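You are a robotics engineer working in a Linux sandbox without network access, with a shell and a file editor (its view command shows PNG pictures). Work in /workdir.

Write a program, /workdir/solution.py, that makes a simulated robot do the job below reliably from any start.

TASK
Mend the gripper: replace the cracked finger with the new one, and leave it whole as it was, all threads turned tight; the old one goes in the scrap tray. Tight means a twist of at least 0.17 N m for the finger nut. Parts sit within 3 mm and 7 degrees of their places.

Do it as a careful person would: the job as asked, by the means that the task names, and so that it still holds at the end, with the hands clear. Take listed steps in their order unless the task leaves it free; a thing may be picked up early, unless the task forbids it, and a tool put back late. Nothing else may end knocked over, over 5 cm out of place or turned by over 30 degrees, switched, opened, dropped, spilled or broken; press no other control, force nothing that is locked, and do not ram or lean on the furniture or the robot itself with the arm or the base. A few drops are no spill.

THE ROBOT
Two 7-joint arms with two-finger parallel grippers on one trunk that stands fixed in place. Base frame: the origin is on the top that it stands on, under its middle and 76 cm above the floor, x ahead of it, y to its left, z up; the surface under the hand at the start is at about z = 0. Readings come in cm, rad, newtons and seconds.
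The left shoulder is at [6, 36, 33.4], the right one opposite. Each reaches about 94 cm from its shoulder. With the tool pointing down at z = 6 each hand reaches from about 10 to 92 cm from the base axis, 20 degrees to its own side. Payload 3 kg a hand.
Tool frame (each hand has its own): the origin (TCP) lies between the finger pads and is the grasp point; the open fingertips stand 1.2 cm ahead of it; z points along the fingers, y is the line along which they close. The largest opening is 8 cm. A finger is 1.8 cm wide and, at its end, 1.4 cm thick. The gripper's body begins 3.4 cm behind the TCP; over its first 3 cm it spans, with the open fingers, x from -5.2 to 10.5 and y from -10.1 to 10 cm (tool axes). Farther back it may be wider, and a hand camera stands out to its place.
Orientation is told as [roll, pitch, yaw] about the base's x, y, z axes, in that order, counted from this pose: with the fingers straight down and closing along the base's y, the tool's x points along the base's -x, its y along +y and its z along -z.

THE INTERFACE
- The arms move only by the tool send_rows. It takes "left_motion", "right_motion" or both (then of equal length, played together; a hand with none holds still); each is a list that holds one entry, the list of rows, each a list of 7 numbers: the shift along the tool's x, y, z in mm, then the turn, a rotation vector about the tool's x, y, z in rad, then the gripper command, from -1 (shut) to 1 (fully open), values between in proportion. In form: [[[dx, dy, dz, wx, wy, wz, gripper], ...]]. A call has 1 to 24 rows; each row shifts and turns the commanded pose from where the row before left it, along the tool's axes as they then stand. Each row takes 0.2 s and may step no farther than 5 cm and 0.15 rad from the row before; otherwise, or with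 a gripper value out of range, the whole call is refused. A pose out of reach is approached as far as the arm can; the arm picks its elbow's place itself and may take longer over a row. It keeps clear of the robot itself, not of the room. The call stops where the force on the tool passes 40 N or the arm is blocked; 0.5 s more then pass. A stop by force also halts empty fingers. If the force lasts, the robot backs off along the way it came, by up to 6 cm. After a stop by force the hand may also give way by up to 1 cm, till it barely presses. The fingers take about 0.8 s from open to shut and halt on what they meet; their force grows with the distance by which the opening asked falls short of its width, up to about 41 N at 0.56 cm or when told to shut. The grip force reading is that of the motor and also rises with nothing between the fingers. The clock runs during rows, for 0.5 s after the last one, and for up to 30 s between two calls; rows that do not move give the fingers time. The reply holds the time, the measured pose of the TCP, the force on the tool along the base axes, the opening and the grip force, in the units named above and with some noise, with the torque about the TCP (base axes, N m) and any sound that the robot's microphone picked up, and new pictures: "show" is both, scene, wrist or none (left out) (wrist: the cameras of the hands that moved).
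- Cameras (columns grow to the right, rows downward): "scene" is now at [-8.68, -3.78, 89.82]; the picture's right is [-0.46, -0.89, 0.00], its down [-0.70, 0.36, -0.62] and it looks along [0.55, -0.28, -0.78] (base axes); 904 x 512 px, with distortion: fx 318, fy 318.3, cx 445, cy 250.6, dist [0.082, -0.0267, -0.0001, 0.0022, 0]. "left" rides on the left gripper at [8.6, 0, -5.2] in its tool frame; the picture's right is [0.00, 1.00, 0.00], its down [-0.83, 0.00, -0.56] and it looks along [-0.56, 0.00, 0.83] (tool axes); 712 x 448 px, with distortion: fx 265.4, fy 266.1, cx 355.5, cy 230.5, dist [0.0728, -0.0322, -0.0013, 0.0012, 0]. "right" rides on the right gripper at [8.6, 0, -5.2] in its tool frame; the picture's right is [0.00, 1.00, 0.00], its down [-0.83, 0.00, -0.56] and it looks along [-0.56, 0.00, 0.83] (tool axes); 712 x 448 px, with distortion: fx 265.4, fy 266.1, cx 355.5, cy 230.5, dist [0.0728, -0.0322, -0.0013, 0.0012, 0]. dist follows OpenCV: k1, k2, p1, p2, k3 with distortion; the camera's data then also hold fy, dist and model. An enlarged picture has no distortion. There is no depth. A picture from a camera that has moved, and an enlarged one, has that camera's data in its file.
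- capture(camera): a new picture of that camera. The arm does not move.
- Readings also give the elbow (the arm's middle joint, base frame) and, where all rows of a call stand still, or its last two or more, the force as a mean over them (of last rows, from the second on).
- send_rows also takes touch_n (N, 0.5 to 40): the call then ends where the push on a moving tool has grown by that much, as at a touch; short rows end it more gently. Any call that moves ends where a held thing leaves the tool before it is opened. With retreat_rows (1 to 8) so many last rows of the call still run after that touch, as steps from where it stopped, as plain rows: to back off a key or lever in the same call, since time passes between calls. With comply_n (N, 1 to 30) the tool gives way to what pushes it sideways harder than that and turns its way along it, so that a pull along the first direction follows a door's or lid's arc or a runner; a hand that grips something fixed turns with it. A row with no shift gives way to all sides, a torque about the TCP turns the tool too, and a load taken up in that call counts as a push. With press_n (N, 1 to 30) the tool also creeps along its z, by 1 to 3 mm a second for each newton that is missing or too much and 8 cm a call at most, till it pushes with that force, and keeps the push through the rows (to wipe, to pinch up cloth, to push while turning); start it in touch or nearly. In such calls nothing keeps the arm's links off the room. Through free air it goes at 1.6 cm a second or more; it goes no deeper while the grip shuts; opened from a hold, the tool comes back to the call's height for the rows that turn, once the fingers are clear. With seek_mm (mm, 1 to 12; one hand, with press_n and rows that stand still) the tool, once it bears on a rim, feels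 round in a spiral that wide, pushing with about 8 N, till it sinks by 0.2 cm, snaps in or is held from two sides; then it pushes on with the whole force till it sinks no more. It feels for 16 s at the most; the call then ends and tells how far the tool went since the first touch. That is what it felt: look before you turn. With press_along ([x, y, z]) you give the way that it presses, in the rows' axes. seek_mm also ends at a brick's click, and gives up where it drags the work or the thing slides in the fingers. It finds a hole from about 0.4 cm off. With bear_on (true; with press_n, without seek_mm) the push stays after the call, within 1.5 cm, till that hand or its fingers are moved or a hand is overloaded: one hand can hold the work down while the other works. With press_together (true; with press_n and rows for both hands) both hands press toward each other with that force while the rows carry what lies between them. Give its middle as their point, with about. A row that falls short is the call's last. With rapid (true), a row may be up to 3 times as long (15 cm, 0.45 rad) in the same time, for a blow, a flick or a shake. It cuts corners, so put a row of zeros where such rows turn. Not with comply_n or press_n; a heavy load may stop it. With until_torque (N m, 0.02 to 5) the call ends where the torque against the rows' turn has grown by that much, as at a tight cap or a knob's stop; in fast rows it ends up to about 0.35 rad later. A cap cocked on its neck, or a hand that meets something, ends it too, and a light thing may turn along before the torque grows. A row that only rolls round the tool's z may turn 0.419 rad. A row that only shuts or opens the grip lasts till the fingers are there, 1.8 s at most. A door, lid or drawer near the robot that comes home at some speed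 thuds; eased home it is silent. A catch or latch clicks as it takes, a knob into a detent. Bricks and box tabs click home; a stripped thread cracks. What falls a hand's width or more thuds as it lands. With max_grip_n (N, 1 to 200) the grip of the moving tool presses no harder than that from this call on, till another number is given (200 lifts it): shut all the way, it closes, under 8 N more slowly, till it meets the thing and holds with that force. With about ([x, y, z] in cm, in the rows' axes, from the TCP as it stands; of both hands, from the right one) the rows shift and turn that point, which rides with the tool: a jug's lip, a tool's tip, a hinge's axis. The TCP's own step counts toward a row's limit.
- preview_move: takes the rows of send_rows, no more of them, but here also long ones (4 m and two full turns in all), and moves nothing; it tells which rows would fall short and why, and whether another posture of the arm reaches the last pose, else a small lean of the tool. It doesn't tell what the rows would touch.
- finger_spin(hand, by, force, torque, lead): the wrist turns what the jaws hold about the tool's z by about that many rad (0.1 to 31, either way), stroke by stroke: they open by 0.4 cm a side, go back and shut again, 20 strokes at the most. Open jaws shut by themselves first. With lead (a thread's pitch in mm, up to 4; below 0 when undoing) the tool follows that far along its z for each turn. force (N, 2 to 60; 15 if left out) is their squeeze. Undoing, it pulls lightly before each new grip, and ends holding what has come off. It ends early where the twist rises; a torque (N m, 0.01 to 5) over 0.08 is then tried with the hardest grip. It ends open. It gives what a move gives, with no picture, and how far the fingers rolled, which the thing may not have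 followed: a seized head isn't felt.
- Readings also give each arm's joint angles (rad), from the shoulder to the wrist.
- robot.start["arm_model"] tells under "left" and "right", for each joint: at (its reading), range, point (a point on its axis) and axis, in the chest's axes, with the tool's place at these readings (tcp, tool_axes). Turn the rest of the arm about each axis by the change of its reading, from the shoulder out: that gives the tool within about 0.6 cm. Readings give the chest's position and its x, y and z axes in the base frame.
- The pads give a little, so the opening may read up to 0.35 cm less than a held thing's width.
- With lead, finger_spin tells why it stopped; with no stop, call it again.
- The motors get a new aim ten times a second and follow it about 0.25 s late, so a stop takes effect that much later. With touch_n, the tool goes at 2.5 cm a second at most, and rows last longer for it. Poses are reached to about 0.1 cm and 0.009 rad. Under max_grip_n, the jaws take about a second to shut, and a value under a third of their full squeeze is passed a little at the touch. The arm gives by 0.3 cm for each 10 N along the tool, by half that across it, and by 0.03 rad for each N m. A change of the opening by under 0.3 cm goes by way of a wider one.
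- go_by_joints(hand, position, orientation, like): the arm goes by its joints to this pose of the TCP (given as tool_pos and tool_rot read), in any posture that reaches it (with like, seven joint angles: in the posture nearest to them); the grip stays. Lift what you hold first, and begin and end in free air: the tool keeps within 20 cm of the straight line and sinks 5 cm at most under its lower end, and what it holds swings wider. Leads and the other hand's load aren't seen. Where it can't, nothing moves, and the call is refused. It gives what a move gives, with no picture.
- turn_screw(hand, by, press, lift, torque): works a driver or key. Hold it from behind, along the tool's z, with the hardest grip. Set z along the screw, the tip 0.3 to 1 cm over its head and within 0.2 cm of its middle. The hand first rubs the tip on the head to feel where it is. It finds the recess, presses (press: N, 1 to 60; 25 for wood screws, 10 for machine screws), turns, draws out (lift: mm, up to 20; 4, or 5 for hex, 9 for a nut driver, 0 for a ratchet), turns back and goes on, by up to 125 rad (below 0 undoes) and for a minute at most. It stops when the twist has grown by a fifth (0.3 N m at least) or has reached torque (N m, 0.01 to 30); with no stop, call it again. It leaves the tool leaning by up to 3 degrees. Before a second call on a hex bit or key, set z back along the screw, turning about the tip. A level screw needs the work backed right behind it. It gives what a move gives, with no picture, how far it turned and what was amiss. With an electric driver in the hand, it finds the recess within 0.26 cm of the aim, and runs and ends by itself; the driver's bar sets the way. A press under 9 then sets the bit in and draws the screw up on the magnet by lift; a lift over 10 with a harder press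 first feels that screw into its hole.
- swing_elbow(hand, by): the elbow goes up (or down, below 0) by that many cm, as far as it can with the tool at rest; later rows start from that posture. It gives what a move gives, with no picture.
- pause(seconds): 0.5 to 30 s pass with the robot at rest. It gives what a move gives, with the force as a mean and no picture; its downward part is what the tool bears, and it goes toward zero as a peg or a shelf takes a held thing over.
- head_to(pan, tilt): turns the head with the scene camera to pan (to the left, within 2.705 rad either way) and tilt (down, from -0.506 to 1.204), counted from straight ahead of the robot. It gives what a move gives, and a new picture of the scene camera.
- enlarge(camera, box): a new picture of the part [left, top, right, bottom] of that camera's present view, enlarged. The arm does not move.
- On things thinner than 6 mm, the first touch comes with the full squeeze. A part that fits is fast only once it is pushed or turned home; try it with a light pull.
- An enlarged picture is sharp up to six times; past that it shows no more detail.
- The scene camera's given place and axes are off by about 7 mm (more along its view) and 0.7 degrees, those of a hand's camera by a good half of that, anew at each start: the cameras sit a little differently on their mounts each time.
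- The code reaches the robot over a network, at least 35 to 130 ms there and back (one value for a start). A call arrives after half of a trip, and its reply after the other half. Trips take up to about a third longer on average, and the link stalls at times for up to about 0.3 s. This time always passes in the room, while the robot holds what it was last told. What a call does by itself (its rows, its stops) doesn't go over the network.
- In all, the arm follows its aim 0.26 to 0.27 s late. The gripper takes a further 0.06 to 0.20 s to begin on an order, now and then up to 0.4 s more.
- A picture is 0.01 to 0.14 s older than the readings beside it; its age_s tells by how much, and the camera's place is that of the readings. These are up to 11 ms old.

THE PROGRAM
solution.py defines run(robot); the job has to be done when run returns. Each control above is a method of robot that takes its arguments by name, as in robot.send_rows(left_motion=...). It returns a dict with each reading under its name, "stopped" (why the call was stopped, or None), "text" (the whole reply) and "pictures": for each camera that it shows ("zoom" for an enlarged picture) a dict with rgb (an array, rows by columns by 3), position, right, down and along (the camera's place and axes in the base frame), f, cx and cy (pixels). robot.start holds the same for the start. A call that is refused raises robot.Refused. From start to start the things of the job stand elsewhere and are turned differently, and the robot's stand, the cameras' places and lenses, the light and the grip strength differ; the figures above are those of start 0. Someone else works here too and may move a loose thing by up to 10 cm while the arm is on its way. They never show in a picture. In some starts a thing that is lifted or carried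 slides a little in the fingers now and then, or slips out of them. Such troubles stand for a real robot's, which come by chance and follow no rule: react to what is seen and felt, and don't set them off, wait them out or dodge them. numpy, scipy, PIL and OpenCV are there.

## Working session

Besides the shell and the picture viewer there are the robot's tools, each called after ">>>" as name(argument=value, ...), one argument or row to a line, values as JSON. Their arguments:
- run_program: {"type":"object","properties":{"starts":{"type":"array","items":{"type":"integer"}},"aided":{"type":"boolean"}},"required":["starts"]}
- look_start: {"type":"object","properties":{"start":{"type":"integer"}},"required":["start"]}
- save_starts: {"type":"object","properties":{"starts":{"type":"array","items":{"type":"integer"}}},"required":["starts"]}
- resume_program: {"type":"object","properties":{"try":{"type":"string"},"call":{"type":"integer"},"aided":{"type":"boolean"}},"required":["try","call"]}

Start 0 reads:
t: 0.0
left_tool_pos: [55.14, -7.68, 31.97]
left_tool_rot: [0.0, 0.0, 0.0]
left_ft_force: [0.9, 0.6, 0.7]
left_ft_torque: [0.0, 0.03, -0.03]
left_grip_width: 8.01
left_gripper_force: 0.1
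left_joint angles: [0.677, 0.344, 0.058, 1.635, -0.021, 1.162, 0.74]
left_elbow: [19.71, 24.04, 60.35]
right_tool_pos: [37.32, -38.83, 31.81]
right_tool_rot: [0.0, 0.0, 0.0]
right_ft_force: [-0.5, -1.1, -0.2]
right_ft_torque: [0.03, -0.02, 0.0]
right_grip_width: 8.01
right_gripper_force: 0.1
right_joint angles: [-0.162, -0.749, 0.068, 2.779, 0.052, 1.112, -0.136]
right_elbow: [-9.38, -32.99, 62.14]
chest position: [0.01, -0.01, 33.41]
chest axes: [[1.0, 0.0, 0.0], [0.0, 1.0, 0.0], [0.0, 0.0, 1.0]]
head pan, tilt: [-0.476, 0.901]
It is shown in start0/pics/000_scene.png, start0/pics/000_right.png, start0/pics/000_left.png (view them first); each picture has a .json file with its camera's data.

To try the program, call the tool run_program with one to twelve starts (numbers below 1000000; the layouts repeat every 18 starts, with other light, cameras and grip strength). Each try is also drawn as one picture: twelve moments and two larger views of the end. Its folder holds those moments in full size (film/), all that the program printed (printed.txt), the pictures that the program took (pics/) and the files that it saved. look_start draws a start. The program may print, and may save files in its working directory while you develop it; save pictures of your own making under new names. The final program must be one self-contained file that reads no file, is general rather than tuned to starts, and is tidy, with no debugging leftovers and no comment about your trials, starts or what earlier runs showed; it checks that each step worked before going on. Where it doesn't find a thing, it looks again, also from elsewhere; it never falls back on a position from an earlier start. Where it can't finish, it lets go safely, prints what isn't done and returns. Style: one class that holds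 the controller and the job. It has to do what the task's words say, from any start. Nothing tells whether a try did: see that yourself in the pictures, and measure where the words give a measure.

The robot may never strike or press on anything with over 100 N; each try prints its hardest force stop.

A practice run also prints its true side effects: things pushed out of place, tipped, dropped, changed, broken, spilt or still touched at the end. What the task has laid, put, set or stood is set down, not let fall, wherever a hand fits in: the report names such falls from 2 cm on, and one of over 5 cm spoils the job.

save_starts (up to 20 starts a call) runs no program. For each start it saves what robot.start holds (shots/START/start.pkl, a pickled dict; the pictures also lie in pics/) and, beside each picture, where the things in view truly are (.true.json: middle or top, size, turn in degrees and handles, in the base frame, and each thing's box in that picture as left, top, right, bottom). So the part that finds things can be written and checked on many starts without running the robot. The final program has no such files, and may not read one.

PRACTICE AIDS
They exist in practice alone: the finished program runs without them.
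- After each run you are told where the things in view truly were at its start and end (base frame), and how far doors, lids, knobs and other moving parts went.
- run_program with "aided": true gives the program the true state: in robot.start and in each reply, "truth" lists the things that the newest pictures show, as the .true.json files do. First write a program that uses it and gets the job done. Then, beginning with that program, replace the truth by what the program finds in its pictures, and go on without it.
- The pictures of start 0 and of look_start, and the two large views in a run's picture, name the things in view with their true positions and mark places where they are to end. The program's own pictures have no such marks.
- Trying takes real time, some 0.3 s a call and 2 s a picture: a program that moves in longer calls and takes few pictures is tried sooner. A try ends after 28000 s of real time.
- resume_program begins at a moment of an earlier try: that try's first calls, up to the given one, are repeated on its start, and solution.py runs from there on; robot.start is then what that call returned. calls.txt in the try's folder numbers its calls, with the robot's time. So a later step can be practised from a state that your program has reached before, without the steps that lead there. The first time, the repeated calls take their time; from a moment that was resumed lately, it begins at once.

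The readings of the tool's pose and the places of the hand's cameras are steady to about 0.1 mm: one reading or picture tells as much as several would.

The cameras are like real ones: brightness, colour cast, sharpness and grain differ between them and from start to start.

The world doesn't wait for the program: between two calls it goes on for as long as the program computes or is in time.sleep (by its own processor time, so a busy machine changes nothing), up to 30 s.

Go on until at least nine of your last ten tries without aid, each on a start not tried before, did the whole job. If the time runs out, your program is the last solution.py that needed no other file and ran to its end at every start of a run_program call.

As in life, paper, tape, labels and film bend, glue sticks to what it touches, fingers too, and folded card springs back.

```bash
cd /workdir; ls -laR . | head -50; cat start0/pics/*.json; nproc; python3 -c "import cv2, scipy, numpy; print(cv2.__version__, scipy.__version__, numpy.__version__)"
```

```text
.:
total 16
drwxr-xr-x  4 agent agent 4096 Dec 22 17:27 .
drwxr-xr-x 22 root  root  4096 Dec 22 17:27 ..
drwxr-xr-x  2 agent agent 4096 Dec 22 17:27 pics
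drwxr-xr-x  3 agent agent 4096 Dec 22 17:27 start0

./pics:
total 8
drwxr-xr-x 2 agent agent 4096 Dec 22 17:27 .
drwxr-xr-x 4 agent agent 4096 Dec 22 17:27 ..

./start0:
total 12
drwxr-xr-x 3 agent agent 4096 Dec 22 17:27 .
drwxr-xr-x 4 agent agent 4096 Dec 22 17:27 ..
drwxr-xr-x 2 agent agent 4096 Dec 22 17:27 pics

./start0/pics:
total 1472
drwxr-xr-x 2 agent agent   4096 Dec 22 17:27 .
drwxr-xr-x 3 agent agent   4096 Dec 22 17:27 ..
-rw-r--r-- 1 agent agent    271 Jan  1  1970 000_left.json
-rw-r--r-- 1 agent agent 446299 Jan  1  1970 000_left.png
-rw-r--r-- 1 agent agent    272 Jan  1  1970 000_right.json
-rw-r--r-- 1 agent agent 405339 Jan  1  1970 000_right.png
-rw-r--r-- 1 agent agent    273 Jan  1  1970 000_scene.json
-rw-r--r-- 1 agent agent 630806 Jan  1  1970 000_scene.png
{"position": [46.5, -7.69, 37.18], "right": [-0.0006, 1.0, -0.0012], "down": [0.8269, 0.0011, 0.5622], "along": [0.5622, -0.0006, -0.8269], "f": 265.4, "cx": 355.5, "cy": 230.5, "fy": 266.1, "dist": [0.0728, -0.0322, -0.0013, 0.0012, 0], "model": "radial", "age_s": 0.05}{"position": [28.63, -38.77, 36.96], "right": [-0.0005, 1.0, -0.0014], "down": [0.827, 0.0012, 0.5623], "along": [0.5623, -0.0008, -0.827], "f": 265.4, "cx": 355.5, "cy": 230.5, "fy": 266.1, "dist": [0.0728, -0.0322, -0.0013, 0.0012, 0], "model": "radial", "age_s": 0.031}{"position": [-8.68, -3.78, 89.82], "right": [-0.4582, -0.8889, 0.0], "down": [-0.6968, 0.3592, -0.6208], "along": [0.5518, -0.2844, -0.784], "f": 318.0, "cx": 445.0, "cy": 250.6, "fy": 318.3, "dist": [0.082, -0.0267, -0.0001, 0.0022, 0], "model": "radial", "age_s": 0.046}2
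4.12.0 1.16.1 2.3.5
```

View /workdir/start0/pics/000_scene.png

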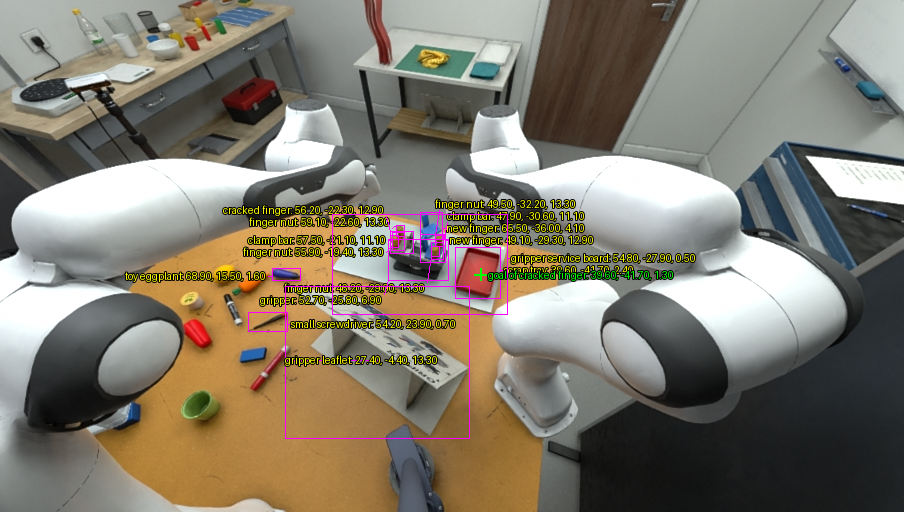

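View /workdir/start0/pics/000_right.png

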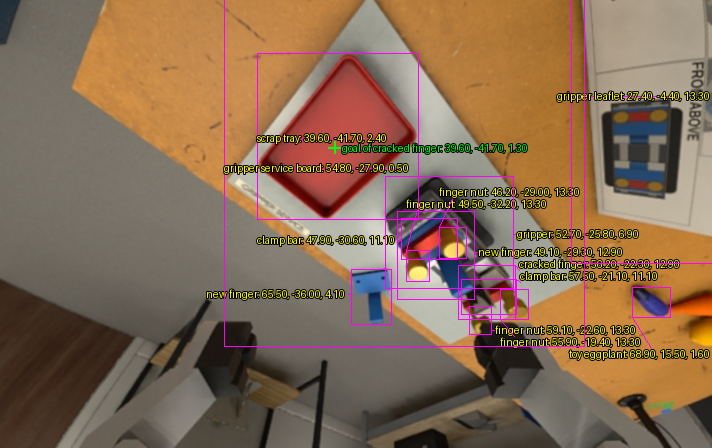

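View /workdir/start0/pics/000_left.png

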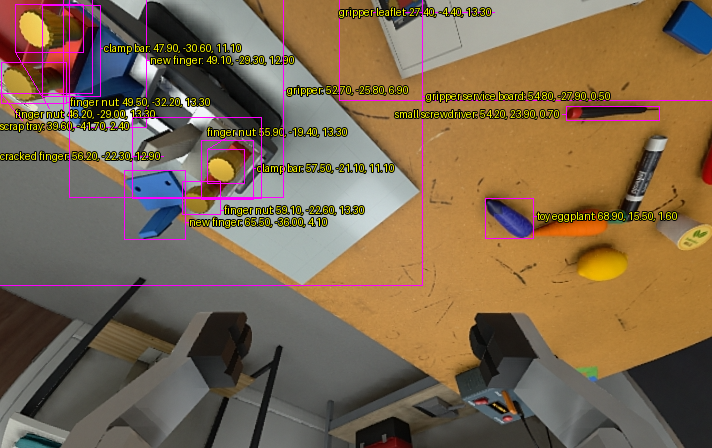

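>>> save_starts(
  starts=[0,1,2,3,4,5,6,7,8,9,10,11,12,13,14,15,16,17],
)

```text
shots/0: start.pkl, pics/000_scene.true.json, pics/000_right.true.json, pics/000_left.true.json
shots/1: start.pkl, pics/000_scene.true.json, pics/000_right.true.json, pics/000_left.true.json
shots/2: start.pkl, pics/000_scene.true.json, pics/000_right.true.json, pics/000_left.true.json
shots/3: start.pkl, pics/000_scene.true.json, pics/000_right.true.json, pics/000_left.true.json
shots/4: start.pkl, pics/000_scene.true.json, pics/000_right.true.json, pics/000_left.true.json
shots/5: start.pkl, pics/000_scene.true.json, pics/000_right.true.json, pics/000_left.true.json
shots/6: start.pkl, pics/000_scene.true.json, pics/000_right.true.json, pics/000_left.true.json
shots/7: start.pkl, pics/000_scene.true.json, pics/000_right.true.json, pics/000_left.true.json
shots/8: start.pkl, pics/000_scene.true.json, pics/000_right.true.json, pics/000_left.true.json
shots/9: start.pkl, pics/000_scene.true.json, pics/000_right.true.json, pics/000_left.true.json
shots/10: start.pkl, pics/000_scene.true.json, pics/000_right.true.json, pics/000_left.true.json
shots/11: start.pkl, pics/000_scene.true.json, pics/000_right.true.json, pics/000_left.true.json
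shots/12: start.pkl, pics/000_scene.true.json, pics/000_right.true.json, pics/000_left.true.json
shots/13: start.pkl, pics/000_scene.true.json, pics/000_right.true.json, pics/000_left.true.json
shots/14: start.pkl, pics/000_scene.true.json, pics/000_right.true.json, pics/000_left.true.json
shots/15: start.pkl, pics/000_scene.true.json, pics/000_right.true.json, pics/000_left.true.json
shots/16: start.pkl, pics/000_scene.true.json, pics/000_right.true.json, pics/000_left.true.json
shots/17: start.pkl, pics/000_scene.true.json, pics/000_right.true.json, pics/000_left.true.json
```

```bash
cd /workdir; ls -R shots/0; cat shots/0/pics/000_scene.true.json; echo; python3 -c "
import pickle
d=pickle.load(open('shots/0/start.pkl','rb'))
for k,v in d.items():
    if k=='pictures':
        for c,p in v.items(): print(c,{a:(b if a!='rgb' else b.shape) for a,b in p.items()})
    else: print(k,':',v)
"
```

```text
shots/0:
pics
start.pkl

shots/0/pics:
000_left.json
000_left.png
000_left.true.json
000_right.json
000_right.png
000_right.true.json
000_scene.json
000_scene.png
000_scene.true.json
{"time_s": 0.0, "things": [{"name": "new finger", "centre": [65.5, -36.0, 4.1], "size": [6.6, 6.6, 6.4], "yaw": -168.0, "tilt": 0, "foot_top_z": [0.9, 7.3], "box": [420, 212, 442, 239]}, {"name": "clamp bar", "centre": [57.5, -21.1, 11.1], "size": [1.8, 6.6, 1.2], "yaw": 45.0, "tilt": 0, "foot_top_z": [10.5, 11.7], "box": [392, 232, 404, 250]}, {"name": "new finger", "centre": [49.1, -29.3, 12.9], "size": [6.6, 6.6, 6.4], "yaw": -135.0, "tilt": 0, "foot_top_z": [9.7, 16.1], "box": [420, 234, 445, 262]}, {"name": "clamp bar", "centre": [47.9, -30.6, 11.1], "size": [1.8, 6.6, 1.2], "yaw": 45.0, "tilt": 0, "foot_top_z": [10.5, 11.7], "box": [431, 242, 443, 259]}, {"name": "finger nut", "centre":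 [59.1, -22.6, 13.3], "size": [2.4, 2.4, 3.2], "yaw": 45.0, "tilt": 0, "foot_top_z": [11.7, 14.9], "box": [396, 225, 404, 236]}, {"name": "finger nut", "centre": [55.9, -19.4, 13.3], "size": [2.4, 2.4, 3.2], "yaw": 45.0, "tilt": 0, "foot_top_z": [11.7, 14.9], "box": [390, 235, 398, 247]}, {"name": "finger nut", "centre": [49.5, -32.2, 13.3], "size": [2.4, 2.4, 3.2], "yaw": 45.0, "tilt": 0, "foot_top_z": [11.7, 14.9], "box": [435, 235, 443, 246]}, {"name": "finger nut", "centre": [46.2, -29.0, 13.3], "size": [2.4, 2.4, 3.2], "yaw": 45.0, "tilt": 0, "foot_top_z": [11.7, 14.9], "box": [431, 246, 439, 256]}, {"name": "cracked finger", "centre": [56.2, -22.3, 12.9], "size": [6.6, 6.6, 6.4], "yaw": 45.0, "tilt": 0, "foot_top_z": [9.7, 16.1], "box": [390, 231, 413, 253]}, {"name": "scrap tray", "top": [39.6, -41.7, 1.3], "size": [11.4, 16.4], "yaw": 45.0}, {"name": "scrap tray", "centre": [39.6, -41.7, 2.4], "size": [12.0, 17.0, 3.0], "yaw": 45.0, "tilt": 0, "foot_top_z": [0.9, 3.9], "box": [455, 247, 500, 298]}, {"name": "gripper", "centre": [52.7, -25.8, 6.9], "size": [18.8, 10.0, 12.0], "yaw": 45.0, "tilt": 0, "foot_top_z": [0.9, 12.9], "box": [388, 239, 448, 280]}, {"name": "gripper leaflet", "centre": [27.4, -4.4, 13.3], "size": [42.0, 19.3, 26.5], "yaw": 30.0, "tilt": 0, "foot_top_z": [0.0, 26.5], "box": [285, 286, 469, 438]}, {"name": "gripper service board", "centre": [54.8, -27.9, 0.5], "size": [56.0, 28.0, 0.9], "yaw": 45.0, "tilt": 0, "foot_top_z": [0.0, 0.9], "box": [332, 214, 507, 314]}, {"name": "toy eggplant", "centre": [68.9, 15.5, 1.6], "size": [9.1, 3.2, 3.1], "yaw": 54.0, "tilt": 0, "foot_top_z": [0.0, 3.1], "box": [272, 268, 300, 280]}, {"name": "small screwdriver", "centre": [54.2, 23.9, 0.7], "size": [11.2, 1.3, 1.5], "yaw": 92.0, "tilt": 0, "foot_top_z":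 [0.0, 1.5], "box": [248, 312, 287, 331]}]}
stopped : None
text : t: 0.0
left_tool_pos: [55.14, -7.68, 31.97]
left_tool_rot: [0.0, 0.0, 0.0]
left_ft_force: [0.9, 0.6, 0.7]
left_ft_torque: [0.0, 0.03, -0.03]
left_grip_width: 8.01
left_gripper_force: 0.1
left_joint angles: [0.677, 0.344, 0.058, 1.635, -0.021, 1.162, 0.74]
left_elbow: [19.71, 24.04, 60.35]
right_tool_pos: [37.32, -38.83, 31.81]
right_tool_rot: [0.0, 0.0, 0.0]
right_ft_force: [-0.5, -1.1, -0.2]
right_ft_torque: [0.03, -0.02, 0.0]
right_grip_width: 8.01
right_gripper_force: 0.1
right_joint angles: [-0.162, -0.749, 0.068, 2.779, 0.052, 1.112, -0.136]
right_elbow: [-9.38, -32.99, 62.14]
chest position: [0.01, -0.01, 33.41]
chest axes: [[1.0, 0.0, 0.0], [0.0, 1.0, 0.0], [0.0, 0.0, 1.0]]
head pan, tilt: [-0.476, 0.901]
t : 0.0
left_tool_pos : [55.14, -7.68, 31.97]
left_tool_rot : [0.0, 0.0, 0.0]
left_ft_force : [0.9, 0.6, 0.7]
left_ft_torque : [0.0, 0.03, -0.03]
left_grip_width : 8.01
left_gripper_force : 0.1
left_joint angles : [0.677, 0.344, 0.058, 1.635, -0.021, 1.162, 0.74]
left_elbow : [19.71, 24.04, 60.35]
right_tool_pos : [37.32, -38.83, 31.81]
right_tool_rot : [0.0, 0.0, 0.0]
right_ft_force : [-0.5, -1.1, -0.2]
right_ft_torque : [0.03, -0.02, 0.0]
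right_grip_width : 8.01
right_gripper_force : 0.1
right_joint angles : [-0.162, -0.749, 0.068, 2.779, 0.052, 1.112, -0.136]
right_elbow : [-9.38, -32.99, 62.14]
chest position : [0.01, -0.01, 33.41]
chest axes : [[1.0, 0.0, 0.0], [0.0, 1.0, 0.0], [0.0, 0.0, 1.0]]
head pan, tilt : [-0.476, 0.901]
scene {'position': array([-8.68, -3.78, 89.82]), 'right': array([-0.4582, -0.8889,  0.    ]), 'down': array([-0.6968,  0.3592, -0.6208]), 'along': array([ 0.5518, -0.2844, -0.784 ]), 'f': 318.0, 'cx': 445.0, 'cy': 250.6, 'fy': 318.3, 'dist': array([ 0.082 , -0.0267, -0.0001,  0.0022,  0.    ]), 'model': 'radial', 'age_s': 0.046, 'rgb': (512, 904, 3)}
right {'position': array([ 28.63, -38.77,  36.96]), 'right': array([-5.0e-04,  1.0e+00, -1.4e-03]), 'down': array([0.827 , 0.0012, 0.5623]), 'along': array([ 5.623e-01, -8.000e-04, -8.270e-01]), 'f': 265.4, 'cx': 355.5, 'cy': 230.5, 'fy': 266.1, 'dist': array([ 0.0728, -0.0322, -0.0013,  0.0012,  0.    ]), 'model': 'radial', 'age_s': 0.031, 'rgb': (448, 712, 3)}
left {'position': array([46.5 , -7.69, 37.18]), 'right': array([-6.0e-04,  1.0e+00, -1.2e-03]), 'down': array([0.8269, 0.0011, 0.5622]), 'along': array([ 5.622e-01, -6.000e-04, -8.269e-01]), 'f': 265.4, 'cx': 355.5, 'cy': 230.5, 'fy': 266.1, 'dist': array([ 0.0728, -0.0322, -0.0013,  0.0012,  0.    ]), 'model': 'radial', 'age_s': 0.05, 'rgb': (448, 712, 3)}
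arm_model : {'left': {'at': [0.67754, 0.34453, 0.0569, 1.63537, -0.02094, 1.16221, 0.7395], 'range': [[-2.86234, 2.86234], [-1.72788, 1.72788], [-2.86234, 2.86234], [0.10472, 3.03687], [-2.86234, 2.86234], [-0.57596, 3.12414], [-3.64774, 2.07694]], 'point': [[6.0, 36.0, 0.0], [6.0, 36.0, 0.0], [14.32, 29.31, 29.75], [20.06, 24.08, 26.96], [48.63, -1.75, 19.28], [48.63, -1.75, 19.28], [55.14, -7.68, 8.58]], 'axis': [[0.0, 0.0, -1.0], [0.6269, 0.7791, 0.0], [-0.2632, 0.2118, -0.9412], [0.6676, 0.7443, -0.0192], [-0.678, 0.6184, 0.3973], [0.6739, 0.7388, 0.0], [0.0, 0.0, 1.0]], 'slides': [False, False, False, False, False, False, False], 'tcp': [55.14, -7.68, -1.42], 'tool_axes': [[-1.0, 0.0, 0.0], [0.0, 1.0, 0.0], [0.0, 0.0, -1.0]]}, 'right': {'at': [-0.16232, -0.74857, 0.06807, 2.77822, 0.05166, 1.11143, -0.13526], 'range': [[-2.86234, 2.86234], [-1.72788, 1.72788], [-2.86234, 2.86234], [0.10472, 3.03687], [-2.86234, 2.86234], [-0.57596, 3.12414], [-3.64774, 2.07694]], 'point': [[6.0, -36.0, 0.0], [6.0, -36.0, 0.0], [-15.22, -32.53, 23.16], [-9.18, -32.95, 28.76], [28.6, -37.66, 19.11], [28.6, -37.66, 19.11], [37.32, -38.84, 8.41]], 'axis': [[0.0, 0.0, 1.0], [0.1615, 0.9869, 0.0], [-0.6716, 0.1099, 0.7327], [0.112, 0.9926, -0.0463], [0.8881, -0.1209, -0.4435], [0.1349, 0.9909, 0.0], [-0.0001, 0.0, -1.0]], 'slides': [False, False, False, False, False, False, False], 'tcp': [37.32, -38.84, -1.59], 'tool_axes': [[-1.0, 0.0, 0.0001], [0.0, 1.0, 0.0], [-0.0001, 0.0, -1.0]]}}
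```

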